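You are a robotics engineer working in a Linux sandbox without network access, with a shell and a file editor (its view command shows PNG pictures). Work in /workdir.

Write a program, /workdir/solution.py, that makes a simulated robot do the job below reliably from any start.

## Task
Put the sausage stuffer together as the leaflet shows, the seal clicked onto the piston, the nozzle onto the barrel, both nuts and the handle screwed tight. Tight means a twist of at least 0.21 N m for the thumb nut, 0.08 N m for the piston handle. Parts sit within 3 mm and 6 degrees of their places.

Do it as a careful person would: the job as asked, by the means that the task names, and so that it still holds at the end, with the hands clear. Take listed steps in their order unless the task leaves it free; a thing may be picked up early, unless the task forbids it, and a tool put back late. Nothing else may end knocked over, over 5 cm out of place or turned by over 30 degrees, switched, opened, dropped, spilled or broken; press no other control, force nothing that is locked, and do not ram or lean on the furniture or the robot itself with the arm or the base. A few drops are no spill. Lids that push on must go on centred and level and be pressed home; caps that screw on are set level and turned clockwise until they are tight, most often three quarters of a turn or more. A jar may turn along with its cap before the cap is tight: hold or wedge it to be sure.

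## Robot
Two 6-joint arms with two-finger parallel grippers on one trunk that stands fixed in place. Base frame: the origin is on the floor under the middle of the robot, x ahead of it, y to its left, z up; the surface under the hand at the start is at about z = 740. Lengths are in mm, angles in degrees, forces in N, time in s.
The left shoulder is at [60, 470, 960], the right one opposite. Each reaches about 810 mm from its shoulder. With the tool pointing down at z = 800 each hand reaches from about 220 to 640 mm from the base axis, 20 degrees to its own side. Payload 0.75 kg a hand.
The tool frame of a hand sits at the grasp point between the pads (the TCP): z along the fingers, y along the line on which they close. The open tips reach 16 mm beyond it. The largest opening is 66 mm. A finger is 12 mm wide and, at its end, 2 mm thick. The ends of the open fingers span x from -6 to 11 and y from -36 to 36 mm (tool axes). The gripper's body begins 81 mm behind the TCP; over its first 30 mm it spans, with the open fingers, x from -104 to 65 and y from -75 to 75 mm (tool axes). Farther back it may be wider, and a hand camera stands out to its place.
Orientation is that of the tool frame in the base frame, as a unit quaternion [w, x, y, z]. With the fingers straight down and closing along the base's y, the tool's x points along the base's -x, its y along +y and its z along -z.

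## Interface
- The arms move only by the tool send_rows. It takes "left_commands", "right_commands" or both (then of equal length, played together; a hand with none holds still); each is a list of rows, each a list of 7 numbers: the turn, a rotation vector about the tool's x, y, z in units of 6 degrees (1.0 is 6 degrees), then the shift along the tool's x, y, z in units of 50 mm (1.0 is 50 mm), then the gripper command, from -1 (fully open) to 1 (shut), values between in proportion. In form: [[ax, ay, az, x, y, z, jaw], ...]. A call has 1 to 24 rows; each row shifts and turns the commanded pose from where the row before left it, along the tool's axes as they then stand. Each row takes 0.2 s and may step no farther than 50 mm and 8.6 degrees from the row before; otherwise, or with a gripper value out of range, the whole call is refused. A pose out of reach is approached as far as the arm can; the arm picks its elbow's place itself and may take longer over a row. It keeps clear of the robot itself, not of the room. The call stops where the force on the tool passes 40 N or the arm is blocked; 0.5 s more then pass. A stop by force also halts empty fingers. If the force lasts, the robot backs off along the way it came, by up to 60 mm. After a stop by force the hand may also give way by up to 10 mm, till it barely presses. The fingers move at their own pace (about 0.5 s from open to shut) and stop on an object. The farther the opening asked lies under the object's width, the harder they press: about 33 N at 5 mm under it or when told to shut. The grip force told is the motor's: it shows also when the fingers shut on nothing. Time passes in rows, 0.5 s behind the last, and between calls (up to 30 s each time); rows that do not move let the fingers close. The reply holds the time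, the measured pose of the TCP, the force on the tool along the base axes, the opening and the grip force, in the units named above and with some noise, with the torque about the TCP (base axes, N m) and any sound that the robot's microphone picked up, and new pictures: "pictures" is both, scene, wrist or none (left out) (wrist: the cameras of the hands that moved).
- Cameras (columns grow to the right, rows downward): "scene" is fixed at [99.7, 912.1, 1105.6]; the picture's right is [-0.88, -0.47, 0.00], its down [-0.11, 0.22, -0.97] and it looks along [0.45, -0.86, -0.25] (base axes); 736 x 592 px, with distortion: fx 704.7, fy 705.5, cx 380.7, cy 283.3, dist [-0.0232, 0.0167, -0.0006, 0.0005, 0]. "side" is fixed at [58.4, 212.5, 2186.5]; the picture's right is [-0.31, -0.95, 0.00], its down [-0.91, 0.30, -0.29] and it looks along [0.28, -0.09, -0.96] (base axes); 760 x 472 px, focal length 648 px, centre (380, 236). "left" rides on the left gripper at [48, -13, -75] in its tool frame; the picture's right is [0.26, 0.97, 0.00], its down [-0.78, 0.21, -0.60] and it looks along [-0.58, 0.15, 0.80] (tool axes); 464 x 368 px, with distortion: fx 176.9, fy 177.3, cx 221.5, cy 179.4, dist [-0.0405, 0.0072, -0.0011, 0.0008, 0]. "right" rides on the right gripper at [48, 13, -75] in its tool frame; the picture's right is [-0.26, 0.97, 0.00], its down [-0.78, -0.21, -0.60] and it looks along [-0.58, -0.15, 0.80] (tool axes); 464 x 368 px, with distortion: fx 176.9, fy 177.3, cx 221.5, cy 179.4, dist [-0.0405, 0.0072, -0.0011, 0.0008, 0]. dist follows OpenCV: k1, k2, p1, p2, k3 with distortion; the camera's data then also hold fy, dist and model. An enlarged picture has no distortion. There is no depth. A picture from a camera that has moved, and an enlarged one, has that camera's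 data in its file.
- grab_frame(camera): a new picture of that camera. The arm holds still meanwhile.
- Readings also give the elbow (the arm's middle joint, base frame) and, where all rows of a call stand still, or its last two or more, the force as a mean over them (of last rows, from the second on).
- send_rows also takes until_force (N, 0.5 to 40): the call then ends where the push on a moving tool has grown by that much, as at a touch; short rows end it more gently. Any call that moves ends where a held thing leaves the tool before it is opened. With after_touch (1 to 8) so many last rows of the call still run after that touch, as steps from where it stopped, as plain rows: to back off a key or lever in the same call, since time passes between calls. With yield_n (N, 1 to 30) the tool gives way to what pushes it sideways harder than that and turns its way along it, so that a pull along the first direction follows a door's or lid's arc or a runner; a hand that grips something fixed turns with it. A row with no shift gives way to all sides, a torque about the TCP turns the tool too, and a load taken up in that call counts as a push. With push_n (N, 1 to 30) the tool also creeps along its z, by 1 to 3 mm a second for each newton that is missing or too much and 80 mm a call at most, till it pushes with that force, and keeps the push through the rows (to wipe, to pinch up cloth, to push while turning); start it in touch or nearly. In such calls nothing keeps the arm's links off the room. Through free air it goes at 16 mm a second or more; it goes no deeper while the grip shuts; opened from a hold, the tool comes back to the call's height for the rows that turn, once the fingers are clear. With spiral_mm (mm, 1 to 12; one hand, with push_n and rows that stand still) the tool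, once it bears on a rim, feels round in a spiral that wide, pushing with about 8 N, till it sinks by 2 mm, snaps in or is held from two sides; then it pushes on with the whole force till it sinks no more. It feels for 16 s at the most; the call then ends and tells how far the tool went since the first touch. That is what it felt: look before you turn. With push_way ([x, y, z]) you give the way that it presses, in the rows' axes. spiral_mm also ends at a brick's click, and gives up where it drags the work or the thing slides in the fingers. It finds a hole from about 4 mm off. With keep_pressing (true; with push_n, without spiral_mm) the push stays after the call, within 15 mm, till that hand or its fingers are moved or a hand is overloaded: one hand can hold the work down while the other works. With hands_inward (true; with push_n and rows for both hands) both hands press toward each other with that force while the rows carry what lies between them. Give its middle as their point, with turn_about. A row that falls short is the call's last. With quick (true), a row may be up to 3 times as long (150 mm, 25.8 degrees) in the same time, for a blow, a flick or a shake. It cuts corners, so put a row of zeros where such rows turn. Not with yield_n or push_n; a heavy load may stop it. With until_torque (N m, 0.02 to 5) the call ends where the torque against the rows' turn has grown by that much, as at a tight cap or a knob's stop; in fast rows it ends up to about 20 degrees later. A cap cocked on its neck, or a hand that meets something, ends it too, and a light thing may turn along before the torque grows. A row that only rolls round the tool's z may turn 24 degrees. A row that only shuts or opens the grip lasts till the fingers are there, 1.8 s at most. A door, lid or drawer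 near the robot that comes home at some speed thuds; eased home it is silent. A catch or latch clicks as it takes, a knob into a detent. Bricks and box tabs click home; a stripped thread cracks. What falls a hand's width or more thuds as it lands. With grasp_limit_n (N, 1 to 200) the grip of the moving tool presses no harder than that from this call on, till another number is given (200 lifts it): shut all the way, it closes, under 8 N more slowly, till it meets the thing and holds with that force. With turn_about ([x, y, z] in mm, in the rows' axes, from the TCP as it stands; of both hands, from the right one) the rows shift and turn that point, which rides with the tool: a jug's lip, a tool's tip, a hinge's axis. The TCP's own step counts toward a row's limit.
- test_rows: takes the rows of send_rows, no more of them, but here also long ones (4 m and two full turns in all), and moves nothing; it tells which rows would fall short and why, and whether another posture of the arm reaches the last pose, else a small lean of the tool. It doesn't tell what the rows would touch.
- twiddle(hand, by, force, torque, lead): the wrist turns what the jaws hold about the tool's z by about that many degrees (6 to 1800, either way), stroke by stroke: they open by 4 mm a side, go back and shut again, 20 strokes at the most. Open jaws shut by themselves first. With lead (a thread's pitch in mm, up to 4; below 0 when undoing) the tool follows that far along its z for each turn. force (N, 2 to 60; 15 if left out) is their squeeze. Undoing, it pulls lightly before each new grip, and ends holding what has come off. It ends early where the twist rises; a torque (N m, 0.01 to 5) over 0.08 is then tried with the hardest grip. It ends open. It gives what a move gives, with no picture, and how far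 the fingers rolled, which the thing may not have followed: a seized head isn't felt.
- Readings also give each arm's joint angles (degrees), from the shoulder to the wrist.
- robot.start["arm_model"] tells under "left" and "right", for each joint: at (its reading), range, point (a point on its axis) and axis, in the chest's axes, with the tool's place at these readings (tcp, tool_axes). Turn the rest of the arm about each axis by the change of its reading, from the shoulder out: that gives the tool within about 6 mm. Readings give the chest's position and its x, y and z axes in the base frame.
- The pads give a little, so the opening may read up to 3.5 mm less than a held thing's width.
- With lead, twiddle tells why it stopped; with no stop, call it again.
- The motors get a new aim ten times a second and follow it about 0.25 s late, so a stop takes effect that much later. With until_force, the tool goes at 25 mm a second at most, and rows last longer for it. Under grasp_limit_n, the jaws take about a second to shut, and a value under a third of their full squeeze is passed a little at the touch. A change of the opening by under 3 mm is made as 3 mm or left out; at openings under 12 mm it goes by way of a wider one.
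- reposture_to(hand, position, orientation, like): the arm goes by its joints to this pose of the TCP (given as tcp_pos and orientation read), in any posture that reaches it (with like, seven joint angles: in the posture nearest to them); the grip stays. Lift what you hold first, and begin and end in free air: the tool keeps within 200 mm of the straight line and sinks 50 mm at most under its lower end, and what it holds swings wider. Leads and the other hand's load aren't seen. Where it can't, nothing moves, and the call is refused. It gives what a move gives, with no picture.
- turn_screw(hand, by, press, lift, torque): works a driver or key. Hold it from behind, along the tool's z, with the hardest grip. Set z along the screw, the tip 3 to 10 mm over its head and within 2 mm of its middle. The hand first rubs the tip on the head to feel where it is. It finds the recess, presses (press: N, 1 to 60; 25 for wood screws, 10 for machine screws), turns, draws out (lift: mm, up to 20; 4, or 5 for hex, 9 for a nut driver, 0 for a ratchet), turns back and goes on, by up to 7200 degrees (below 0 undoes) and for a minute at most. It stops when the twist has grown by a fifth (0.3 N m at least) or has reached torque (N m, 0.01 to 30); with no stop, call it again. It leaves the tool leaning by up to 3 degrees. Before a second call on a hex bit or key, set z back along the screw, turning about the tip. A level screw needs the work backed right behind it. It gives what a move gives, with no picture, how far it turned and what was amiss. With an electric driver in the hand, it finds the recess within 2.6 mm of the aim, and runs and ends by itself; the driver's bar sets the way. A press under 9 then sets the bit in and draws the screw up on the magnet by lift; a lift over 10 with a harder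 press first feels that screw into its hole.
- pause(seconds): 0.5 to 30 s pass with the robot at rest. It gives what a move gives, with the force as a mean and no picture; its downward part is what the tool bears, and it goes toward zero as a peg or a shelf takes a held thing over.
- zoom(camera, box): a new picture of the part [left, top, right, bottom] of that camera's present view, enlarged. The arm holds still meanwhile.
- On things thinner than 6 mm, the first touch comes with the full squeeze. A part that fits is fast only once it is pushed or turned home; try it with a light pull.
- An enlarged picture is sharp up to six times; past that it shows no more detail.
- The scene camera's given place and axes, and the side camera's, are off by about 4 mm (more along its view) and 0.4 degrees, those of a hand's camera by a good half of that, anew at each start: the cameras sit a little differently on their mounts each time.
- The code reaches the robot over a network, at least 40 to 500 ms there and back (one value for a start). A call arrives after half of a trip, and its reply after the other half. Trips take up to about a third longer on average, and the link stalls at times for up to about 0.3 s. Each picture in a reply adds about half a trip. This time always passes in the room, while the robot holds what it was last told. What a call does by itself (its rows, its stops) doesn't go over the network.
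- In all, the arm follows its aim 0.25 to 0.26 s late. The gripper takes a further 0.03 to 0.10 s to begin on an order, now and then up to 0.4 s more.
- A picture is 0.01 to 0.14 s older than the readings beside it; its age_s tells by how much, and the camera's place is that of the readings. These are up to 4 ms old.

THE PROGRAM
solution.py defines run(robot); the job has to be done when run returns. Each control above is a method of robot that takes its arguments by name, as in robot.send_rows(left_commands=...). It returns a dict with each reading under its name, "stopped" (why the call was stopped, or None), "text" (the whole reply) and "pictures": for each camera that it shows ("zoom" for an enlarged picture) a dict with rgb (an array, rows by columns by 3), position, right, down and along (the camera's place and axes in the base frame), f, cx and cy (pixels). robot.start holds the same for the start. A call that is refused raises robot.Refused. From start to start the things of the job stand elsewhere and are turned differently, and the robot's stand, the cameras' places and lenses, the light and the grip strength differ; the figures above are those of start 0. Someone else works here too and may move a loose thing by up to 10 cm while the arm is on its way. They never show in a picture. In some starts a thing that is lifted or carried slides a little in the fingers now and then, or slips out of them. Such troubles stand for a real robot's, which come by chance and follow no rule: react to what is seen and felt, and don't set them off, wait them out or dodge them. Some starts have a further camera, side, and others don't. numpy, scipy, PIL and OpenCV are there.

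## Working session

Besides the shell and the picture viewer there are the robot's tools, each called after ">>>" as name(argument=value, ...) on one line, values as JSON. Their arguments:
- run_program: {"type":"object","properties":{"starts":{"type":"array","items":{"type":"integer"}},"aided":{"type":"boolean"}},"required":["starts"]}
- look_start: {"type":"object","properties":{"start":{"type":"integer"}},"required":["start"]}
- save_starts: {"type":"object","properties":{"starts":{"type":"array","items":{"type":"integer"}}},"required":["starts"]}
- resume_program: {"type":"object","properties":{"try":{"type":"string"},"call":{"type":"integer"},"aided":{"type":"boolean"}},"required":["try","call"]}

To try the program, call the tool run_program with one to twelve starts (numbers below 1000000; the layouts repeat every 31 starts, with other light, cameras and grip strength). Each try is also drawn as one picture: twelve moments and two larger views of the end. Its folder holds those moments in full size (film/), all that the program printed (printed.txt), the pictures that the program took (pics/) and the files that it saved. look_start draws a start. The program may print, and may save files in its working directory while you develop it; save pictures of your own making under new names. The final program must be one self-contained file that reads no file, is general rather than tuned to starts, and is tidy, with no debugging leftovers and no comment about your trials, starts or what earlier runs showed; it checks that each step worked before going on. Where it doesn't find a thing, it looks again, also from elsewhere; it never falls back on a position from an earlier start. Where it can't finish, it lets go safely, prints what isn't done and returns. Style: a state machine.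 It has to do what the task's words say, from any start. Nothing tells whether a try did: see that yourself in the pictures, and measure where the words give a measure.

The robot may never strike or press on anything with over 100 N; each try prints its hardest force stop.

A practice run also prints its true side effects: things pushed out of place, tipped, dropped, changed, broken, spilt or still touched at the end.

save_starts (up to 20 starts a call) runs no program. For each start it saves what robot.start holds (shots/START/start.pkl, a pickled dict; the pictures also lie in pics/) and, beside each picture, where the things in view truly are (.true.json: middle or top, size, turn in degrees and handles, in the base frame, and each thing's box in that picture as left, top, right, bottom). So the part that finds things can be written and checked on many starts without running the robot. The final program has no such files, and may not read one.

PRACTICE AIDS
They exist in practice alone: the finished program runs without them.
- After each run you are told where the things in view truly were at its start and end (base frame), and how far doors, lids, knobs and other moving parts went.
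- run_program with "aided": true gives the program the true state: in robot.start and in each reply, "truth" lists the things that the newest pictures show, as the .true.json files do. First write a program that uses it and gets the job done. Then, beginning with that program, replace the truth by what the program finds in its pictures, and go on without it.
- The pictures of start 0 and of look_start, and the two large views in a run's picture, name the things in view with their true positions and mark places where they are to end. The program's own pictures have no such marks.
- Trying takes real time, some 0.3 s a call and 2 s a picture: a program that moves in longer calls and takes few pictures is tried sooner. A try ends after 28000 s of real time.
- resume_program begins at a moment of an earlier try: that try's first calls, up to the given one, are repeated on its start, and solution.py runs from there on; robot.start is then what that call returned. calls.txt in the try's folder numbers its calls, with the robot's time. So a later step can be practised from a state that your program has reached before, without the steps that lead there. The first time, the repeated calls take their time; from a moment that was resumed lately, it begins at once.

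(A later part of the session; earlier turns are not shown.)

```bash
cd /workdir/src; cat see.py world.py
```

```text
from parts import *

# ------------------------------------------------------------ edge fitting

RANDOM = np.random.default_rng(0)
EDGE_NOISE = 0.05


def camera_frame(data):
    axes = np.array([data["right"], data["down"], data["along"]], float).T
    return frame(data["position"], Rotation.from_matrix(axes).as_matrix())


def smooth(image, sigma):
    return cv2.GaussianBlur(image, (0, 0), sigma)


class Lens:
    """A camera without distortion."""

    def __init__(self, f, centre, size):
        self.f, self.centre, self.size = float(f), np.array(centre, float), np.array(size)

    def pixel(self, points):
        return self.centre + self.f * points[..., :2] / np.maximum(points[..., 2:], 1e-3)

    def ray(self, pixels):
        xy = (np.asarray(pixels, float) - self.centre) / self.f
        return np.concatenate([xy, np.ones_like(xy[..., :1])], -1)


class Picture(Lens):
    """An enlarged (and so undistorted) picture."""

    def __init__(self, data):
        self.rgb = np.asarray(data["rgb"])[:, :, :3]
        super().__init__(data["f"], (data["cx"], data["cy"]), self.rgb.shape[1::-1])
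        self.stated = camera_frame(data)
        self.tones = smooth(np.sqrt(self.rgb.astype(np.float32) + 8), 0.7)
        self.fields = {}

    def sample(self, uv):
        uv = uv.astype(np.float32)
        return cv2.remap(self.tones, uv[..., 0], uv[..., 1], cv2.INTER_LINEAR, borderMode=cv2.BORDER_REPLICATE)

    def without(self, screens):
        """A copy with no edges where the given meshes are."""
        mask = np.zeros(self.tones.shape[:2], np.uint8)
        for mesh, T in screens:
            corners = apply(T, mesh.triangles)
            for triangle in np.clip(self.pixel(corners[(corners[..., 2] > 8).all(1)]), -9000, 9000):
                cv2.fillConvexPoly(mask, triangle.round().astype(np.int32), 1)
        other = copy.copy(self)
        other.fields = {0: self.field(0) * (cv2.dilate(mask, np.ones((5, 5), np.uint8)) == 0)}
        return other

    def field(self, level):
        """Three complex edge maps, blurred by 2**level: any edge (at twice its angle), redness, lightness."""
        if level not in self.fields:
            if level == 0:
                tones = smooth(self.tones, 0.7)
                g = (cv2.Sobel(tones, cv2.CV_32F, 1, 0) + 1j * cv2.Sobel(tones, cv2.CV_32F, 0, 1)) / 8
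                red, light = g[..., 0] - g[..., 1], g.mean(2)
                maps = [(g ** 2).mean(2) / (1.3 * smooth((abs(g) ** 2).mean(2), 1.3) + 0.06 ** 2),
                        red / np.sqrt(1.3 * smooth(abs(red) ** 2, 1.3) + 0.25 ** 2),
                        light / np.sqrt(1.3 * smooth(abs(light) ** 2, 1.3) + 0.25 ** 2)]
            else:
                sigma = 1.2 * math.sqrt(3) * 2 ** (level - 1)
                maps = [2 * (smooth(m.real, sigma) + 1j * smooth(m.imag, sigma)) for m in self.field(level - 1)]
            maps = np.array(maps, np.complex64)
            maps[:, [0, -1]] = maps[:, :, [0, -1]] = 0
            self.fields[level] = maps
        return self.fields[level]


class Outline:
    """The visible edge points of a group of meshes, at the pose T before the camera."""

    def __init__(self, picture, group, T, screens=(), spacing=4.0, margin=-3):
        self.picture = picture
        found = []
        for mesh, local in group:
            points, tangents, outward, colours, contour = mesh.outline(inv(T @ local)[:3, 3], spacing / picture.f)
            R = local[:3, :3].T
            found.append((apply(local, points), tangents @ R, outward @ R, colours, contour))
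        points, tangents, outward, colours, contour = (np.concatenate(c) for c in zip(*found))
        lifted = apply(T, points + 0.5 * outward)
        uv = picture.pixel(lifted)
        keep = (lifted[:, 2] > 15) & (uv > -margin).all(1) & (uv < picture.size - 1 + margin).all(1)
        for mesh, at in [(m, T @ local) for m, local in group] + list(screens):
            back = inv(at)
            keep[keep] = ~mesh.hides(back[:3, 3], apply(back, lifted[keep]))
        self.points, self.tangents, self.outward = points[keep], tangents[keep], outward[keep]
        self.colours, self.contour = colours[keep], contour[keep]

    def __len__(self):
        return len(self.points)

    def project(self, T):
        """Pixels, outward normals, and the shift along them for a twist of the group."""
        X = apply(T, self.points)
        f, uv = self.picture.f, self.picture.pixel(X)
        xy, depth = X[:, :2] / X[:, 2:], X[:, 2:]
        along, out = (v[:, :2] - xy * v[:, 2:] for v in (self.tangents @ T[:3, :3].T, self.outward @ T[:3, :3].T))
        normals = unit(along[:, ::-1] * [1, -1] + 1e-12)
        normals *= np.where(np.einsum("ij,ij->i", normals, out) < 0, -1, 1)[:, None]
        g = (np.c_[normals, -np.einsum("ij,ij->i", normals, xy)] * f / depth) @ T[:3, :3]
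        return uv, normals, np.c_[g, np.radians(cross(self.points, g))]

    def scores(self, T, poses, level):
        """How well the picture's edges agree with the outline at each of many poses near T."""
        normals = self.project(T)[1] @ [1, 1j]
        signed = np.flatnonzero(self.contour & (self.colours != STEEL))
        index = np.r_[np.arange(len(self)), signed]
        layer = np.r_[np.zeros(len(self), int), np.where(self.colours[signed] == RED, 1, 2)]
        weight = np.r_[normals ** 2, np.where(self.colours[signed] == BLACK, 1, -1) * normals[signed]]
        X = poses[:, :3].astype(np.float32) @ np.r_[self.points[index].T, [np.ones(len(index))]].astype(np.float32)
        scale = np.float32(self.picture.f) / np.maximum(X[:, 2], 10)
        (width, height), centre = self.picture.size, (self.picture.centre + 0.5).astype(np.float32)
        u = np.clip(X[:, 0] * scale + centre[0], 0, width - 1).astype(np.int32)
        v = np.clip(X[:, 1] * scale + centre[1], 0, height - 1).astype(np.int32)
        seen = self.picture.field(level).ravel()[(layer * height + v) * width + u]
        return (seen @ weight.conj().astype(np.complex64)).real / len(index)

    def match(self, T, sigma):
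        """For each point the offset of the likeliest edge of the right kind, its weight, and the Jacobian."""
        uv, normals, J = self.project(T)
        reach = np.ceil(2.5 * sigma + 1)
        offsets = np.arange(-reach - 0.5, reach + 0.6, 0.5)
        line = uv[:, None] + offsets[:, None] * normals[:, None]
        side = normals[:, None, ::-1] * [1.2, -1.2]
        tones = sum(self.picture.sample(line + k * side) for k in (-1, 0, 1)) / 3
        slope = tones[:, 2:] - tones[:, :-2]
        strength = np.sqrt((slope ** 2).mean(2))
        light, redness = slope.mean(2), slope[..., 0] - slope[..., 1]
        for colour, fits in ((RED, redness < 0), (BLACK, light > 0), (WHITE, light < 0)):
            mine = (self.contour & (self.colours == colour))[:, None]
            strength = np.where(mine & ~fits, 0.3 * strength, strength)
        offsets, mid, before, after = offsets[2:-2], strength[:, 1:-1], strength[:, :-2], strength[:, 2:]
        clear = np.clip(mid - EDGE_NOISE, 0, None)
        score = clear / (clear + 0.25) * np.exp(-0.5 * (offsets / (sigma + 0.5)) ** 2)
        k = np.argmax(score * ((mid >= before) & (mid > after)), 1)
        i = np.arange(len(k))
        m, b, a, c = mid[i, k], before[i, k], after[i, k], clear[i, k]
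        offset = offsets[k] + 0.25 * np.clip((a - b) / np.maximum(2 * m - a - b, 1e-6), -1, 1)
        return offset, (c / (c + 0.12)) * ((m >= b) & (m > a)), J


def twists(d):
    poses = np.tile(np.eye(4), (len(d), 1, 1))
    poses[:, :3, :3] = Rotation.from_rotvec(d[:, 3:], degrees=True).as_matrix()
    poses[:, :3, 3] = d[:, :3]
    return poses


def search(picture, group, T0, covariance, screens=()):
    """The pose within the given uncertainty at which the outline agrees best with the picture."""
    outline = Outline(picture, group, T0, screens, spacing=4.0)
    if len(outline) > 200:
        outline = Outline(picture, group, T0, screens, spacing=len(outline) / 45)
    if len(outline) < 12:
        return T0
    J = outline.project(T0)[2]
    prior, pixels = np.linalg.inv(covariance), J.T @ J / len(J)
    spread = math.sqrt(np.trace(pixels @ covariance))
    if spread < 0.8:
        return T0
    d = RANDOM.multivariate_normal(np.zeros(6), 1.7 * covariance, int(np.clip(300 * spread, 500, 4000)))
    top = int(np.clip(np.log2(spread / 2), 0, 3))
    for level in [*range(top, 0, -1), min(top, 1), 0, 0]:
        score = outline.scores(T0, T0 @ twists(d), level) - 0.004 * np.einsum("ij,jk,ik->i", d, prior, d)
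        best = d[np.argsort(-score)[:30]]
        jitter = np.linalg.inv(pixels / (0.7 * 2 ** level) ** 2 + 4 * prior)
        d = np.r_[best, np.repeat(best, 16, 0) + RANDOM.multivariate_normal(np.zeros(6), jitter, 16 * len(best))]
    return T0 @ twist(best[0])


class Fit:
    """The pose before the camera that fits a group of meshes to a picture's edges, given a prior."""

    def __init__(self, picture, group, T0, covariance, screens=(), start=None):
        prior = np.linalg.inv(covariance)
        T = search(picture, group, T0, covariance, screens) if start is None else start
        self.information, self.gradient, self.score, self.count = np.zeros((6, 6)), np.zeros(6), 0.0, 0
        for step, sigma in enumerate((1.5, 1.2, 1.0, 0.7, 0.5, 0.5)):
            if step % 3 == 0:
                outline = Outline(picture, group, T, screens)
            if len(outline) < 12:
                break
            offset, weight, J = outline.match(T, sigma)
            known, d = untwist(inv(T0) @ T), np.zeros(6)
            for _ in range(4):
                w = weight / (1 + ((offset - J @ d) / (1.2 * sigma)) ** 2) ** 2 / (2.5 * sigma) ** 2
                H, g = J.T @ (w[:, None] * J), J.T @ (w * offset)
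                d = np.linalg.solve(H + prior, g - prior @ known)
            T = T @ twist(d)
            self.information, self.gradient = H, g - H @ d
        else:
            self.score, self.count = float(outline.scores(T, T[None], 0)[0]), len(outline)
        self.pose = T
        known = untwist(inv(T0) @ T)
        self.surprise = math.sqrt(known @ prior @ known)
from see import *

# ------------------------------------------------------------- world model

CAMERA_MOUNT = {"left": frame((47.7, -12.6, -75), turn((-31.16, -24.0, 72.47))),
                "right": frame((47.7, 12.6, -75), turn((-25.66, -33.4, 100.8)))}
MID_POSTURE = np.array([40.0, 20.0, 85.0, 0.0, 70.0, 0.0])
DRIFT = np.array([0.04, 0.04, 0.06, 0.1, 0.1, 0.1])
# An arm's errors: joint offsets, their slopes, their local drift, the shoulder's pose, two link lengths.
OFFSET, SLOPE, LOCAL, ROOT, LINKS = slice(0, 6), slice(6, 12), slice(12, 18), slice(18, 24), slice(24, 26)
ARM_SIGMA = np.r_[1.2, 1, 1, 3.5, 2.5, 2.5, 0.3, 0.4, 0.4, 0.3, 0.3, 0.1, DRIFT, 4, 4, 3, 0.6, 0.6, 0.01, 1.5, 1.5]
EXACT = (0.01,) * 6


class World:
    """A Kalman filter over a tree of frames: the arms' errors, the cameras and the parts."""

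    def __init__(self):
        self.P = np.diag(np.tile(ARM_SIGMA, 2) ** 2)
        self.errors = {hand: np.zeros(len(ARM_SIGMA)) for hand in SIDE}
        self.slots = {hand + " wrist": slice(k * len(ARM_SIGMA), (k + 1) * len(ARM_SIGMA))
                      for k, hand in enumerate(SIDE)}
        self.joints, self.openings = {}, {}
        self.parents, self.locals, self.parts = {}, {}, []
        for hand in SIDE:
            self.put(hand, np.eye(4), (0.4, 0.4, 0.7, 0.1, 0.1, 0.1), hand + " wrist")
            self.put(hand + " camera", CAMERA_MOUNT[hand], (2, 2, 4, 0.25, 0.25, 0.25), hand + " wrist")

    def put(self, name, local, sigmas, parent=None):
        """Set a frame anew, with the uncertainty `sigmas` in its own axes."""
        if name not in self.slots:
            self.slots[name] = slice(len(self.P), len(self.P) + 6)
            self.P = np.pad(self.P, (0, 6))
        if kind_of(name) in MESH and name not in self.parts:
            self.parts.append(name)
        self.parents[name], self.locals[name] = parent, local
        self.P[self.slots[name]] = self.P[:, self.slots[name]] = 0
        self.loosen(name, sigmas)

    def forget(self, name):
        """A part, and all that is on it, is no longer known to be anywhere."""
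        self.parts = [part for part in self.parts if not self.rides_on(part, name)]

    def imagine(self, name, local, parent=None):
        """A copy for planning, with one part elsewhere."""
        other = copy.copy(self)
        other.locals, other.parents = {**self.locals, name: local}, {**self.parents, name: parent}
        other.parts = [*self.parts, *([] if name in self.parts else [name])]
        return other

    def loosen(self, name, sigmas, pivot=np.eye(4)):
        """A frame may have moved by `sigmas`, about the frame `pivot` fixed in it."""
        A = carry(inv(pivot))
        self.P[self.slots[name], self.slots[name]] += A @ np.diag(np.square(sigmas)) @ A.T

    def attach(self, name, parent):
        """From now on the frame moves with another one (None: with the table)."""
        self.locals[name], J = self.relative(name, parent)
        self.parents[name] = parent
        F = np.eye(len(self.P))
        F[self.slots[name]] = J
        self.P = F @ self.P @ F.T

    def move_joints(self, hand, q):
        if hand in self.joints:
            keep = math.exp(-0.5 * np.linalg.norm((q - self.joints[hand]) * [1, 1, 1, 0.5, 0.5, 0.3]) / 20)
            k = self.slots[hand + " wrist"].start + np.arange(LOCAL.start, LOCAL.stop)
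            self.errors[hand][LOCAL] *= keep
            self.P[k] *= keep
            self.P[:, k] *= keep
            self.P[k, k] += (1 - keep ** 2) * DRIFT ** 2
        self.joints[hand] = q

    def wrist(self, hand, q, with_jacobian=False):
        """Where the tool frame truly is when the joints read q."""
        e, spread = self.errors[hand], (q - MID_POSTURE) / 60
        tool, points, axes = chain(hand, q + e[OFFSET] + e[SLOPE] * spread + e[LOCAL])
        links, root = unit(np.diff(points[1:4], axis=0)), frame(shoulder(hand))
        T = root @ twist(e[ROOT]) @ inv(root) @ frame(e[LINKS] @ links) @ tool
        if not with_jacobian:
            return T
        Rt = tool[:3, :3].T
        joints = np.vstack([Rt @ np.radians(cross(axes, tool[:3, 3] - points)).T, Rt @ axes.T])
        return T, np.c_[joints, joints * spread, joints, carry(inv(root) @ tool), np.r_[Rt @ links.T, np.zeros((3, 2))]]

    def tool(self, hand, q):
        return self.wrist(hand, q) @ self.locals[hand]

    def solve(self, hand, T, near):
        """The joint readings near `near` at which the fingers truly have the pose T, or None."""
        q = near
        for _ in range(3):
            q = inverse(hand, T @ inv(self.tool(hand, q)) @ forward(hand, q), q)
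            if q is None:
                break
        return q

    def postures(self, hand, T):
        """About the joint readings for each of many poses of the fingers."""
        e, root = self.errors[hand], frame(shoulder(hand))
        return inverses(hand, root @ inv(twist(e[ROOT])) @ inv(root) @ T) - e[OFFSET]

    def pose(self, name):
        if name is None:
            return np.eye(4)
        if name.endswith("wrist"):
            return self.wrist(name.split()[0], self.joints[name.split()[0]])
        return self.pose(self.parents[name]) @ self.locals[name]

    def locate(self, name):
        """A frame's pose, and its twist for a change of the state."""
        J = np.zeros((6, len(self.P)))
        if name is None:
            return np.eye(4), J
        if name.endswith("wrist"):
            T, J[:, self.slots[name]] = self.wrist(name.split()[0], self.joints[name.split()[0]], True)
            return T, J
        T, J = self.locate(self.parents[name])
        J = carry(self.locals[name]) @ J
        J[:, self.slots[name]] += np.eye(6)
        return T @ self.locals[name], J

    def relative(self, name, other):
        (T, J), (S, K) = self.locate(name), self.locate(other)
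        L = inv(S) @ T
        return L, J - carry(L) @ K

    def doubt(self, name, other=None, pivot=np.eye(4)):
        """The uncertainty of one frame (at `pivot`) against another."""
        J = carry(pivot) @ self.relative(name, other)[1]
        return np.sqrt(np.diag(J @ self.P @ J.T))

    def nudge(self, dx):
        for name, slot in self.slots.items():
            if name.endswith("wrist"):
                self.errors[name.split()[0]] += dx[slot]
            else:
                self.locals[name] = self.locals[name] @ twist(dx[slot])

    def update(self, name, other, measured, information, gradient=np.zeros(6), noise=np.zeros((6, 6))):
        """Take in a measured pose of one frame in another."""
        applied = np.zeros(len(self.P))
        for _ in range(3):
            T, J = self.relative(name, other)
            gain = self.P @ J.T @ np.linalg.inv(np.eye(6) + information @ (J @ self.P @ J.T + noise))
            dx = gain @ (information @ (untwist(inv(T) @ measured) + J @ applied) + gradient)
            self.nudge(dx - applied)
            applied = dx
        self.P = self.P - gain @ information @ J @ self.P
        self.P = (self.P + self.P.T) / 2

    def rests(self, name, height, other=None, sigmas=(0.2, 0.15)):
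        """Take in that a part stands level, with its origin at that height in another frame."""
        T = self.relative(name, other)[0]
        level = frame((T[0, 3], T[1, 3], height)) @ rz(yaw_of(T))
        self.update(name, other, level, np.diag([0, 0, sigmas[0] ** -2, sigmas[1] ** -2, sigmas[1] ** -2, 0]))

    def rides_on(self, name, carrier):
        return name is not None and (name == carrier or self.rides_on(self.parents.get(name), carrier))

    def group(self, name, carrier=None):
        """The parts that move with a frame, with their poses in it (or in `carrier`)."""
        back = inv(self.pose(carrier or name))
        return [(part, back @ self.pose(part)) for part in self.parts if self.rides_on(part, name)]

    def meshes(self, name):
        return fingers(self.openings[name]) if name in SIDE else [(MESH[kind_of(name)], np.eye(4))]

    def screens(self, camera, without):
        """Everything that may hide something, in the camera's frame."""
        back = inv(self.pose(camera))
        found = [(mesh, back @ self.pose(name) @ local) for name in self.parts + list(SIDE)
                 if name != without and kind_of(name) != "tray" for mesh, local in self.meshes(name)]
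        for hand in SIDE:
            if not camera.startswith(hand):
                points = chain(hand, self.joints[hand])[1]
                found.append((GRIPPER_MESH[hand], back @ self.pose(hand)))
                found += [(LINK_MESH, back @ frame(a, swing(UP, b - a))) for a, b in zip(points[1:3], points[2:4])]
        return found

    def expect(self, name, camera):
        """A thing's expected pose before a camera, its uncertainty, and the part of that due to the picture."""
        T, J = self.relative(name, camera)
        ray = T[:3, :3].T @ T[:3, 3]
        noise = np.diag(np.square([0.12, 0.12, 0.12, 0.1, 0.1, 0.1]))
        noise[:3, :3] += np.outer(ray, ray) * 0.006 ** 2
        return T, J @ self.P @ J.T + noise, noise

    def fit(self, picture, camera, name, start=None):
        T, covariance, _ = self.expect(name, camera)
        return Fit(picture, self.meshes(name), T, covariance, self.screens(camera, name), start)

    def accept(self, camera, name, fit):
        self.update(name, camera, fit.pose, fit.information, fit.gradient, self.expect(name, camera)[2])
```

```bash
cd /workdir/src; cat room.py route.py plan.py
```

```text
from world import *

# --------------------------------------------------------------- clearance


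def prism(hx, hy, r, z0, z1, T=np.eye(4), wall=1e6):
    """A solid for distance tests: a rounded rectangle, hollow if `wall` is given, from z0 to z1."""
    return T @ shift(z=(z0 + z1) / 2), (hx, hy, r, wall, (z1 - z0) / 2)


def cylinder(r, z0, z1, T=np.eye(4), wall=1e6):
    return prism(r, r, r, z0, z1, T, wall)


def box(x0, x1, y0, y1, z0, z1):
    return prism((x1 - x0) / 2, (y1 - y0) / 2, 0, z0, z1, shift((x0 + x1) / 2, (y0 + y1) / 2))


def limb(a, b, r):
    return cylinder(r, -r / 2, np.linalg.norm(b - a) + r / 2, frame(a, swing(UP, b - a)))


SOLIDS = {
    "base": [prism(62.5, 100, 19.5, 0, PLATE), cylinder(47.2, PLATE, CUP_TOP, wall=6.4),
             *[cylinder(r, 0, z, shift(y=y)) for y in (POST_Y, -POST_Y) for r, z in ((8, POST_SHOULDER), (4, STUD_TOP))]],
    "barrel": [cylinder(40.5, 0, BARREL_TOP, wall=2.6), cylinder(12.5, 40, SPIGOT_X, shift(z=OUTLET_Z) @ ry(90))],
    "nozzle": [cylinder(15, 0, 30, ry(90)), cylinder(9, 30, 100, ry(90))],
    "piston": [cylinder(36, 0, FLANGE), cylinder(29, 0, HUB_TOP), cylinder(7.8, 0, ROD_TOP), cylinder(4, 0, PISTON_TOP)],
    "seal": [cylinder(36.5, 0, 12, wall=7.2)],
    "bridge": [prism(17, 93, 16.5, 0, BRIDGE_THICKNESS)],
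    "nut": [cylinder(15.5, 0, 19)],
    "handle": [cylinder(13, 0, 30), cylinder(8.5, -50, 50, shift(z=20) @ ry(90))],
    "tray": [prism(160, 140, 20, 0, 10, wall=5)],
}
CRADLE = [box(17, 25, 55.5, 94.5, 4, 25), box(78, 86, 62.5, 87.5, 4, 25)]
ROBOT = [box(-400, 180, -630, 630, 0, 830), *[cylinder(80, -130, 40, frame(shoulder(hand))) for hand in SIDE]]
TRAYS = ("left tray", "right tray")
BERTH = {"arm": 15, "robot": 6, "clutter": 5}


def gripper_body(hand):
    y = -12.6 * SIDE[hand]
    return [box(-23, 23, -76, 76, -101, -76), box(-38, 25, -22, 22, -145, -101), box(25, 65, y - 12, y + 12, -100, -76),
            prism(23.5, 24, 0, -14, 14, shift(-88, 0, -121) @ ry(27)), box(-72, -38, -22, 22, -140, -112)]


def skin(solids, spacing):
    """Points on the surface of solids."""
    points = []
    for T, (hx, hy, r, _, hz) in solids:
        corners = oblong(hx, hy, r, int(r * 1.6 / spacing) + 2)
        sides = zip(corners, np.roll(corners, -1, 0))
        ring = np.concatenate([np.linspace(a, b, int(np.ceil(np.linalg.norm(b - a) / spacing - 1e-6)), endpoint=False)
                               for a, b in sides])
        points += [apply(T, np.c_[ring, np.full(len(ring), z)]) for z in np.linspace(-hz, hz, int(2 * hz / spacing) + 2)]
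    return np.concatenate(points)


def finger_points():
    z = np.r_[16, 12, 7, np.arange(0, -72, -8.0)]
    x0, x1, y0, y1 = (np.interp(z, FINGER[:, 0], FINGER[:, k]) for k in (1, 2, 3, 4))
    x0, x1 = np.minimum(x0, TIP_X - 8), np.maximum(x1, TIP_X + 8)
    return np.concatenate([np.c_[x0 + s * (x1 - x0), y, z] for s in (0, 0.33, 0.67, 1) for y in (y0, y1)])


FINGER_POINTS = finger_points()
BODY_POINTS = {hand: skin(gripper_body(hand), 12) for hand in SIDE}
PART_POINTS = {kind: skin(solids, 12) for kind, solids in SOLIDS.items()}


def floor_height(world, points):
    """The height of what a loose part would rest on at each point."""
    height = np.full(len(points), TABLE)
    for name, half, rise in [(tray, (157, 137), TRAY_FLOOR - TABLE) for tray in TRAYS] + [("base", (62, 100), PLATE)]:
        if name in world.parts:
            height[(abs(apply(inv(world.pose(name)), points)[:, :2]) < half).all(1)] = TABLE + rise
    return height


def work_area(world):
    """Least and greatest x and y of the part of the table that the trays show to be there."""
    corners = np.concatenate([apply(world.pose(tray), PART_POINTS["tray"])[:, :2] for tray in TRAYS])
    return corners.min(0), corners.max(0)


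class Room:
    """What one arm has to keep clear of, as the world model stands."""

    def __init__(self, world, hand, other_arm=True, table_weight=1.0):
        self.world, self.hand = world, hand
        found = [("table", *box(-400, 1500, -1500, 1500, 0, TABLE))] + [("robot", *solid) for solid in ROBOT]
        for name in world.parts:
            T = world.pose(name)
            found += [(name, T @ local, size) for local, size in SOLIDS[kind_of(name)]]
            if name in TRAYS:
                found.append(("table", *prism(160, 140, 20, 0, TRAY_FLOOR - TABLE, T)))
            if name == "left tray":
                found += [("cradle", T @ local, size) for local, size in CRADLE]
        if all(tray in world.parts for tray in TRAYS):
            back = max(world.pose(name)[0, 3] + (170 if name in TRAYS else 130)
                       for name in (*TRAYS, "base") if name in world.parts)
            found.append(("clutter", *prism(300, 1500, 0, -100, 300, shift(back, 0, TABLE) @ ry(15) @ shift(300))))
        if other_arm:
            other = OTHER[hand]
            T, points = world.pose(other), chain(other, world.joints[other])[1]
            half = world.openings[other] / 2
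            solids = gripper_body(other) + [box(-28, 28, -half - 28, half + 28, -76, -25),
                                            box(-18, 16, -half - 20, half + 20, -25, 16)]
            found += [("arm", T @ local, size) for local, size in solids]
            found += [("arm", *limb(a, b, 45)) for a, b in zip(points[1:4], [*points[2:4], apply(T, (0, 0, -150))])]
        self.names = np.array([name for name, _, _ in found])
        self.back = np.array([inv(T)[:3] for _, T, _ in found], np.float32)
        self.sizes = np.array([size for _, _, size in found], np.float32)
        self.berth = np.array([BERTH.get(name, 0) for name in self.names], np.float32)
        self.weight = np.where(self.names == "table", table_weight, 1.0)

    def distances(self, points, which=slice(None)):
        X = self.back[which] @ np.r_[points.T, [np.ones(len(points))]].astype(np.float32)
        hx, hy, r, wall, hz = self.sizes[which].T[:, :, None]
        a, b = abs(X[:, 0]) - hx + r, abs(X[:, 1]) - hy + r
        flat = np.hypot(np.maximum(a, 0), np.maximum(b, 0)) + np.minimum(np.maximum(a, b), 0) - r
        flat, up = np.maximum(flat, -flat - wall), abs(X[:, 2]) - hz
        inside = np.minimum(np.maximum(flat, up), 0)
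        return np.hypot(np.maximum(flat, 0), np.maximum(up, 0)) + inside - self.berth[which, None]

    def nearest(self, points, ignore=(), within=40):
        """The least distance from the points to any solid."""
        middle = (points.min(0) + points.max(0)) / 2
        near = self.distances(middle[None])[:, 0] < np.linalg.norm(points - middle, axis=1).max() + within
        for name in ignore:
            near &= self.names != name
        return float((self.distances(points, near).min(1) * self.weight[near]).min(initial=within))

    def gaps(self, points, ignore=()):
        """The distance from each point to the nearest solid."""
        return self.distances(points, ~np.isin(self.names, ignore)).min(0, initial=1000)

    def clearance(self, q, opening, load=(), mating=(), T=None, enough=-np.inf):
        """Room to spare for the arm at q; no more is tested once it is under `enough`. `load` lists the
        carried parts with their poses in the hand. They may touch the things `mating`."""
        T = self.world.tool(self.hand, q) if T is None else T
        carried, finger = [name for name, _ in load], FINGER_POINTS + [0, opening / 2, 0]
        least = self.nearest(apply(T, np.r_[finger, finger * [1, -1, 1]]), carried)
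        if least > enough:
            least = min(least, self.nearest(apply(T, BODY_POINTS[self.hand]), carried) - 2)
        for name, local in load:
            if least > enough:
                least = min(least, self.nearest(apply(T @ local, PART_POINTS[kind_of(name)]), [*carried, *mating]))
        if least > enough:
            joints = chain(self.hand, q)[1]
            arm = np.r_[np.linspace(joints[2], joints[3], 9), np.linspace(joints[3], apply(T, (0, 0, -150)), 3)]
            least = min(least, self.nearest(arm, carried, 80) - 40)
        return least
from room import *

# ------------------------------------------------------ postures and routes

WORKING_LOW = np.array([-75, -75, 27, -120, 16, -158])
WORKING_HIGH = np.array([125, 66, 160, 120, 118, 158])


def strain(q):
    """A cost that grows as postures near the limits within which the arm works well, and is endless beyond."""
    _, _, elbow, roll, pitch, spin = np.moveaxis(q, -1, 0)
    over = np.array([(50 - elbow) / 12, (elbow - 135) / 20, (abs(roll) - 60) / 40, (40 - pitch) / 14,
                     (pitch - 100) / 10, (abs(spin) - 70) / 60])
    return np.where(((q > WORKING_LOW) & (q < WORKING_HIGH)).all(-1), (np.maximum(over, 0) ** 2).sum(0), np.inf)


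def lifted(hand, q, rise):
    """The posture with the tool that much higher, drawn in towards the shoulder as far as needed."""
    T = forward(hand, q)
    inward = heading(bearing(shoulder(hand) - T[:3, 3]))
    for back in range(0, 260, 20):
        high = inverse(hand, frame(rise * UP + back * inward) @ T, q)
        if high is not None and high[2] > min(q[2], 35) - 1:
            return high if high[4] < JOINT_HIGH[4] - 4 and abs(high - q)[3:].max() < 120 else None
    return None


def between(hand, a, b):
    """Postures from a to b, some 25 mm apart, with the tool's tilt changing evenly."""
    A, B = forward(hand, a), forward(hand, b)
    count = int(max(abs(b - a) / [3, 3, 4, 6, 6, 7])) + 1
    path = []
    for s in np.arange(1, count + 1) / count:
        q = a + s * (b - a)
        T = forward(hand, q)
        up = T[:3, :3] @ ((1 - s) * A[2, :3] + s * B[2, :3])
        level = inverse(hand, about(apply(T, (0, 0, -WRIST_TO_TCP)), swing(up, UP)) @ T, q)
        path.append((q, level))
    steps = np.diff([a] + [q if level is None else level for q, level in path], axis=0)
    even = abs(steps).max() < 14 and all(level is not None and 12 < level[4] < 122 and abs(level).max() < 170
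                                         for _, level in path)
    return [level if even else q for q, level in path]


def route(room, start, goal, opening, load=()):
    """A joint path that keeps clear of everything, or None."""
    hand, known = room.hand, {}

    def clearance(q):
        key = tuple(q.round(2))
        if key not in known:
            known[key] = room.clearance(q, opening, load)
        return known[key]

    def free(path, margin):
        for q in sorted(path, key=lambda q: hash(q[1])):
            T = forward(hand, q)
            if clearance(q) < min(margin, *[spare - 2.5 + 0.15 * gap(T, end)[0] for end, spare in ends]):
                return False
        return True

    ends = [(forward(hand, q), clearance(q)) for q in (start, goal)]
    for margin, patience in ((28, 25), (12, 90)):
        firsts, lasts = [(0, start)], [(0, goal)]
        for rise in (40, 90, 150, 220, 300):
            for found, q in ((firsts, start), (lasts, goal)):
                high = lifted(hand, q, rise)
                if high is not None and free(between(hand, q, high), margin):
                    found.append((rise, high))
        options = [(up + down, [a, b]) for up, a in firsts for down, b in lasts]
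        for share in (0.5, 0.0, 1.0):
            for fold in (100, 135):
                via = start + share * (goal - start)
                via[1:5] = 65 - fold, fold, 0, 100
                options += [(cost + 600, [a, via, b]) for cost, (a, b) in options[:len(firsts) * len(lasts)]]
        for _, vias in sorted(options, key=lambda option: option[0])[:patience]:
            stops = [start, *vias, goal]
            legs = [between(hand, a, b) for a, b in zip(stops, stops[1:]) if a is not b]
            if all(free(leg, margin) for leg in legs):
                return [q for leg in legs for q in leg]
    return None


def viewpoints(hand, target, ranges, slants):
    """Tool frames from which the hand's camera sees a point; `slants` pairs its elevation with the tool's lean."""
    home, found = bearing(shoulder(hand) - target), []
    for distance in ranges:
        for side in home + np.arange(-100, 101, 25):
            for height, lean in slants:
                T = tool_frame((0, 0, 0), side - 10 * SIDE[hand], lean)
                eye = apply(frame(target) @ rz(side) @ ry(-height), (distance, 0, 0))
                found.append(frame(eye - (T @ CAMERA_MOUNT[hand])[:3, 3]) @ T)
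    return np.array(found)[strain(inverses(hand, np.array(found))) < 3]
from route import *

# ------------------------------------------------- grasps, rests and joints

Grasp = namedtuple("Grasp", "pose width opening cost")
Rest = namedtuple("Rest", "pose period")
Joint = namedtuple("Joint", "target seats out entry precision span mating")
Move = namedtuple("Move", "cost hand grasp way")


def pinch(p, camera_side, lean=0.0, depth=0.0):
    """The tool frame whose pads meet at p, `depth` beyond the TCP."""
    return tool_frame(p, camera_side, lean) @ shift(-1.5 - 0.11 * depth, 0, -depth)


def nip(p, camera_side, lean):
    """The tool frame whose fingertips have their lowest corner at p."""
    return tool_frame(p, camera_side, lean) @ shift(-TIP_X - 8 * np.sign(lean), 0, -TIP_Z)


def post_grasps(y):
    return [Grasp(pinch((0, y, 64), side, lean, 6), 16, 34, 0) for side in range(0, 360, 15) for lean in (55, 68, -50)]


# The grasps, in a part's own frame, in which it can be fitted.
GRASPS = {
    "barrel": [Grasp(rz(around) @ pinch((39.5, 0, BARREL_TOP - 10), side, lean), 3, 26, (lean / 30) ** 2)
               for around in range(0, 360, 15) for side in (90, -90) for lean in range(-45, 46, 15)],
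    "nozzle": [Grasp(rx(roll) @ pinch((47, 0, 0), side, sign * lean, depth), 18.5, 40,
                     (roll / 25) ** 2 + ((lean - 20) / 40) ** 2 + (depth - 5) / 5)
               for side, sign in ((0, 1), (180, -1)) for roll in range(-30, 31, 15)
               for lean in range(-15, 61, 15) for depth in (5, 10)],
    "seal": [Grasp(rz(around) @ nip((32.9, -2 * np.sign(side * lean), 5), side, lean), 7, 24, 0)
             for around in range(0, 360, 20) for side in (90, -90) for lean in (54, -44)],
    "piston": [Grasp(pinch((0, 0, 160), side, lean, 3), 16, 40, (lean / 45) ** 2)
               for side in range(0, 360, 20) for lean in (0, 20, 40, 60, 75, -20, -40)],
    "bridge": [Grasp(nip((0, y, 2.5), side, lean), 34, 56, (lean / 25) ** 2 + (y / 20) ** 2)
               for y in (0, 20, -20) for side in (90, -90) for lean in range(-30, 46, 15)],
    "nut": [Grasp(tool_frame((0, 0, 20), side), 28.5, opening, cost)
            for side in range(30, 360, 60) for opening, cost in ((48, 0), (38, 1.5))],
    "handle": [Grasp(tool_frame((0, 0, 24), side), 26, opening, cost)
               for side in (0, 180) for opening, cost in ((46, 0), (36, 1.5))],
}
# Further grasps, good for moving a part to another place or onto another side.
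SPARE_GRASPS = {
    "barrel": [], "nozzle": [], "bridge": [],
    "seal": [Grasp(rz(around) @ nip((32.9, 0, 3), side, lean), 7, 24, 0)
             for around in range(0, 360, 30) for side in (90, -90) for lean in (0, 25)],
    "piston": [Grasp(pinch((0, 0, z), side, lean, 8), 16, 36, 1)
               for z in (60, 110) for side in range(0, 360, 20) for lean in (40, 60, 80, -40, -60)],
    "nut": [Grasp(pinch((0, 0, z), side, lean, 11), width, 44, cost + abs(12.5 - z) / 3)
            for first, width, cost in ((30, 28.5, 0), (0, 31.5, 1)) for side in range(first, 360, 60)
            for z in (15, 12.5, 9.5) for lean in range(-180, 180, 15)],
    "handle": [Grasp(pinch((0, 0, 17), side, lean, 6), 26, 44, (lean / 50) ** 2)
               for side in (0, 180) for lean in (20, 40, 55, -20, -40)]
    + [Grasp(shift(x, 0, 20) @ rx(roll) @ pinch((0, 0, 0), side, lean, depth), 17, opening, 1.5 + (depth > 9))
       for x in (28, -28) for roll in range(-180, 180, 15) for side in (0, 180) for lean in (0, 30, -30)
       for depth, opening in ((8, 34), (13, 24))],
}
SEAL_PRESSES = [Grasp(nip((0, 0, 12), side, lean), 64, 64, 0) for side in range(0, 360, 10) for lean in (54, -48)]

# How a part can lie on a level surface, the usual way first, and the turn after which it looks the same.
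RESTS = {
    "base": [Rest(np.eye(4), 360)],
    "tray": [Rest(np.eye(4), 180)],
    "barrel": [Rest(np.eye(4), 360), *[Rest(shift(-55, 0, 41.3) @ ry(88.7) @ rz(roll), 360) for roll in (66, -66)],
               Rest(shift(z=BARREL_TOP) @ rx(180), 360)],
    "nozzle": [Rest(shift(-50, 0, 17.5) @ ry(5.8), 360), Rest(shift(-50, 0, 20), 360)],
    "seal": [Rest(np.eye(4), 1)],
    "piston": [Rest(np.eye(4), 60), Rest(shift(-80, 0, 37.5) @ ry(100), 360)],
    "bridge": [Rest(np.eye(4), 180)],
    "nut": [Rest(np.eye(4), 60), Rest(shift(-12, 0, 14) @ ry(90), 360), Rest(shift(z=19.7) @ rx(180), 60)],
    "handle": [Rest(np.eye(4), 180), Rest(shift(0, 20, 13) @ rx(90), 360), Rest(shift(z=30) @ rx(180), 180)],
}


def turned(seat, step):
    return [seat @ rz(angle) for angle in range(0, 360, step)]


# Where each part belongs: its seats in the target, the way out of them, how far out it first meets
# the target, how well it has to be lined up there, the size of the view for that, and what it may touch.
JOINTS = {
    "barrel": Joint("base", [shift(z=CUP_FLOOR)], UP, 33, (0.4, 0.4, 0.8, 0.4, 0.4, 0.6), 70, ["base"]),
    "nozzle": Joint("barrel", [shift(COLLAR_X, 0, OUTLET_Z) @ rx(roll) for roll in range(-75, 76, 15)],
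                    heading(0), 19, (0.6, 0.3, 0.3, 99, 0.6, 0.6), 55, ["base", "barrel"]),
    "seal": Joint("piston", turned(shift(z=17), 20), UP, 170, (1, 1, 1.5, 1.5, 1.5, 99), 55, ["piston"]),
    "piston": Joint("barrel", turned(shift(z=4), 15), UP, 106, (0.5, 0.5, 1, 0.5, 0.5, 99), 55, ["barrel", "base"]),
    "bridge": Joint("base", turned(shift(z=POST_SHOULDER), 180), UP, 57, (0.5, 0.5, 1, 0.5, 0.5, 0.4), 95,
                    ["base", "piston"]),
    "nut": Joint("base", [seat for y in (POST_Y, -POST_Y) for seat in turned(shift(0, y, NUT_SEAT), 20)],
                 UP, 8, (0.3, 0.3, 0.6, 1, 1, 99), 35, ["base", "bridge"]),
    "handle": Joint("piston", turned(shift(z=ROD_TOP), 20), UP, 9, (0.3, 0.3, 0.6, 1, 1, 99), 50, ["piston"]),
}
NUTS = ("first nut", "second nut")
LOOSE_PARTS = ("barrel", "nozzle", "seal", "piston", "bridge", *NUTS, "handle")
HOVER, BACK_OFF, RELAY_COST = 16.0, 45.0, 6.0
GRIPPER_CORNERS = np.array([(x, y, z) for x, half, z in ((-5, 8, 16), (10, 8, 16), (-23, 76, -76), (23, 76, -76),
                                                         (-100, 24, -100), (65, 20, -76)) for y in (half, -half)])


def is_mounted(world, name):
    return name in world.parts and world.parents[name] == JOINTS[kind_of(name)].target


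def free_seats(world, name):
    joint = JOINTS[kind_of(name)]
    taken = [world.locals[nut][:3, 3] for nut in NUTS if name in NUTS and nut != name and is_mounted(world, nut)]
    return [seat for seat in joint.seats if all(np.linalg.norm(seat[:3, 3] - p) > 30 for p in taken)]


def rank(T):
    """0 for a part that is the right way up, 1 on its side, 2 upside down."""
    return round(tilt_of(T) / 90)


class Planner:
    """Chooses hands, grasps and places, for the world as it stands or as it might."""

    def __init__(self, world):
        self.world = world
        self.rooms = {hand: Room(world, hand, other_arm=False, table_weight=4) for hand in SIDE}

    def clearance(self, hand, poses, opening, load=(), mating=(), least=40.0):
        for T, q in zip(poses, self.world.postures(hand, poses)):
            if least > 1:
                least = min(least, self.rooms[hand].clearance(q, opening, load, [*mating, "table"], T, 1))
        return least

    def choose(self, name, ways, grasps, mating=(), hands=tuple(SIDE), extra=0.0):
        """The easiest move of a part, or None. Each way lists the poses that the part has to take."""
        world, at, ways, options = self.world, self.world.pose(name), np.array(ways), []
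        if not len(ways):
            return None
        grasps = [g for g in grasps if apply(at @ g.pose, GRIPPER_CORNERS)[:, 2].min() > TABLE]
        G = np.array([g.pose for g in grasps]).reshape(-1, 1, 4, 4)
        approach = at @ G @ [shift(z=-back) for back in (0, BACK_OFF / 2, BACK_OFF)]
        for hand in hands:
            taking = strain(world.postures(hand, approach)).max(1)
            usable = np.flatnonzero(np.isfinite(taking))
            costs = strain(world.postures(hand, ways @ G[usable, None])).max(2, initial=0) + extra
            for g, row in zip(usable, costs + taking[usable, None]):
                options += [(row[w] + grasps[g].cost, hand, g, w) for w in np.argsort(row)[:12] if np.isfinite(row[w])]
        spare, best, group = {}, None, world.group(name)
        for cost, hand, g, w in sorted(options)[:2000]:
            if best is not None and cost > best.cost - 0.4:
                break
            grasp = grasps[g]
            if (hand, g) not in spare:
                spare[hand, g] = self.clearance(hand, approach[g], grasp.opening)
            if spare[hand, g] > 1:
                load = [(part, inv(grasp.pose) @ local) for part, local in group]
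                least = self.clearance(hand, ways[w, ::-1] @ grasp.pose, grasp.width + 7, load, mating, spare[hand, g])
                cost += (max(9 - least, 0) / 4) ** 2
                if least > 1 and (best is None or cost < best.cost):
                    best = Move(cost, hand, grasp, ways[w])
        return best

    def ways_in(self, name):
        joint = JOINTS[kind_of(name)]
        steps = np.linspace(joint.entry + HOVER, 0, 2 + joint.entry // 60)
        target = self.world.pose(joint.target)
        return np.array([[target @ frame(x * joint.out) @ seat for x in steps] for seat in free_seats(self.world, name)])

    def direct(self, name):
        """The move that brings a part from where it lies into its seat, or None."""
        return self.choose(name, self.ways_in(name), GRASPS[kind_of(name)], JOINTS[kind_of(name)].mating)

    def spots(self, name, count=6000):
        """Free places on the table and the trays for a part, in its first two ways of lying."""
        world, kind, scatter = self.world, kind_of(name), np.random.default_rng(0)
        low, high = work_area(world)
        rests = np.array([rest.pose for rest in RESTS[kind][:2 if rank(world.pose(name)) == 2 else 1]])
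        places = twists(scatter.uniform((max(low[0], 215), low[1], 0, 0, 0, -180), (*high, 0, 0, 0, 180), (count, 6)))
        places[:, 2, 3] = np.minimum(floor_height(world, places[:, :3, 3]), TRAY_FLOOR)
        poses = places @ rests[np.arange(count) % len(rests)]
        X = scatter.permutation(PART_POINTS[kind])[:30] @ poses[:, :3, :3].transpose(0, 2, 1) + poses[:, None, :3, 3]
        X[..., 2] = np.minimum(X[..., 2], TABLE + 9)
        room = self.rooms["left"].gaps(X.reshape(-1, 3), ["table", *[part for part, _ in world.group(name)]])
        inside = ((X[..., :2] > low) & (X[..., :2] < high)).all((1, 2))
        return poses[inside & (room.reshape(count, -1).min(1) > 10)]

    def put_aside(self, name, spots, extra, grasps=None, hands=tuple(SIDE)):
        """The easiest move of a part to one of the spots, each with an extra cost."""
        reach = [np.maximum(np.linalg.norm(spots[:, :3, 3] - shoulder(hand), axis=1),
                            np.linalg.norm(self.world.pose(name)[:3, 3] - shoulder(hand))) for hand in hands]
        guess = extra + (np.maximum(np.min(reach, 0) - 630, 0) / 50) ** 2 + 1000 * (np.min(reach, 0) > 790)
        order = np.argsort(guess)[:min(250, np.isfinite(extra).sum())]
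        ways = np.stack([shift(z=30) @ spots[order], spots[order]], 1)
        grasps = grasps or GRASPS[kind_of(name)] + SPARE_GRASPS[kind_of(name)]
        return self.choose(name, ways, grasps, hands=hands, extra=extra[order])

    def prospects(self, name, poses):
        """For each pose of a part: about how hard it is to fit from there, and how remote it is otherwise."""
        world, grasps = self.world, GRASPS[kind_of(name)]
        G, onward, remote = np.array([g.pose for g in grasps]), [], []
        ranks = np.array([rank(T) for T in poses])
        for hand in SIDE:
            giving = strain(world.postures(hand, self.ways_in(name) @ G[:, None, None])).max(2).min(1)
            giving += [g.cost for g in grasps]
            best = np.argsort(giving)[:24]
            onward.append((strain(world.postures(hand, poses[:, None] @ G[best])) + giving[best]).min(1))
            remote.append(giving.min() + np.maximum(np.linalg.norm(poses[:, :3, 3] - shoulder(hand), axis=1), 450) / 15)
        return np.where(ranks == 0, np.min(onward, 0), np.inf), np.min(remote, 0) + 30 * ranks

    def moves(self, name, relays=3, aside=None, spots=None):
        """The moves that bring a part into its seat, by way of other places if need be; none if there is no way.
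        With `aside`, the planner of the world in which the first move is made, that one is to one of `spots`."""
        direct = None if aside else self.direct(name)
        found = [[direct]] if direct else []
        if relays and (not direct or direct.cost > RELAY_COST + 4):
            spots = self.spots(name) if spots is None else spots
            onward, remote = self.prospects(name, np.r_[spots, [self.world.pose(name)]])
            nearer = np.where((remote < remote[-1] - 4) | bool(aside), remote, np.inf)
            for extra, further in [(onward[:-1], 0)] * 4 + [(nearer[:-1], relays - 1)] * 2 * (not direct and relays > 1):
                move = (aside or self).put_aside(name, spots, extra)
                if move:
                    off = np.linalg.norm(spots - move.way[-1], axis=(1, 2))
                    rest = Planner(self.world.imagine(name, move.way[-1])).moves(name, further)
                    if rest:
                        found.append([move._replace(cost=move.cost - extra[off.argmin()] + RELAY_COST), *rest])
                        break
                    extra[off < 30] = np.inf
                else:
                    extra[:] = np.inf
        return min(found, key=lambda moves: sum(move.cost for move in moves), default=[])
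```

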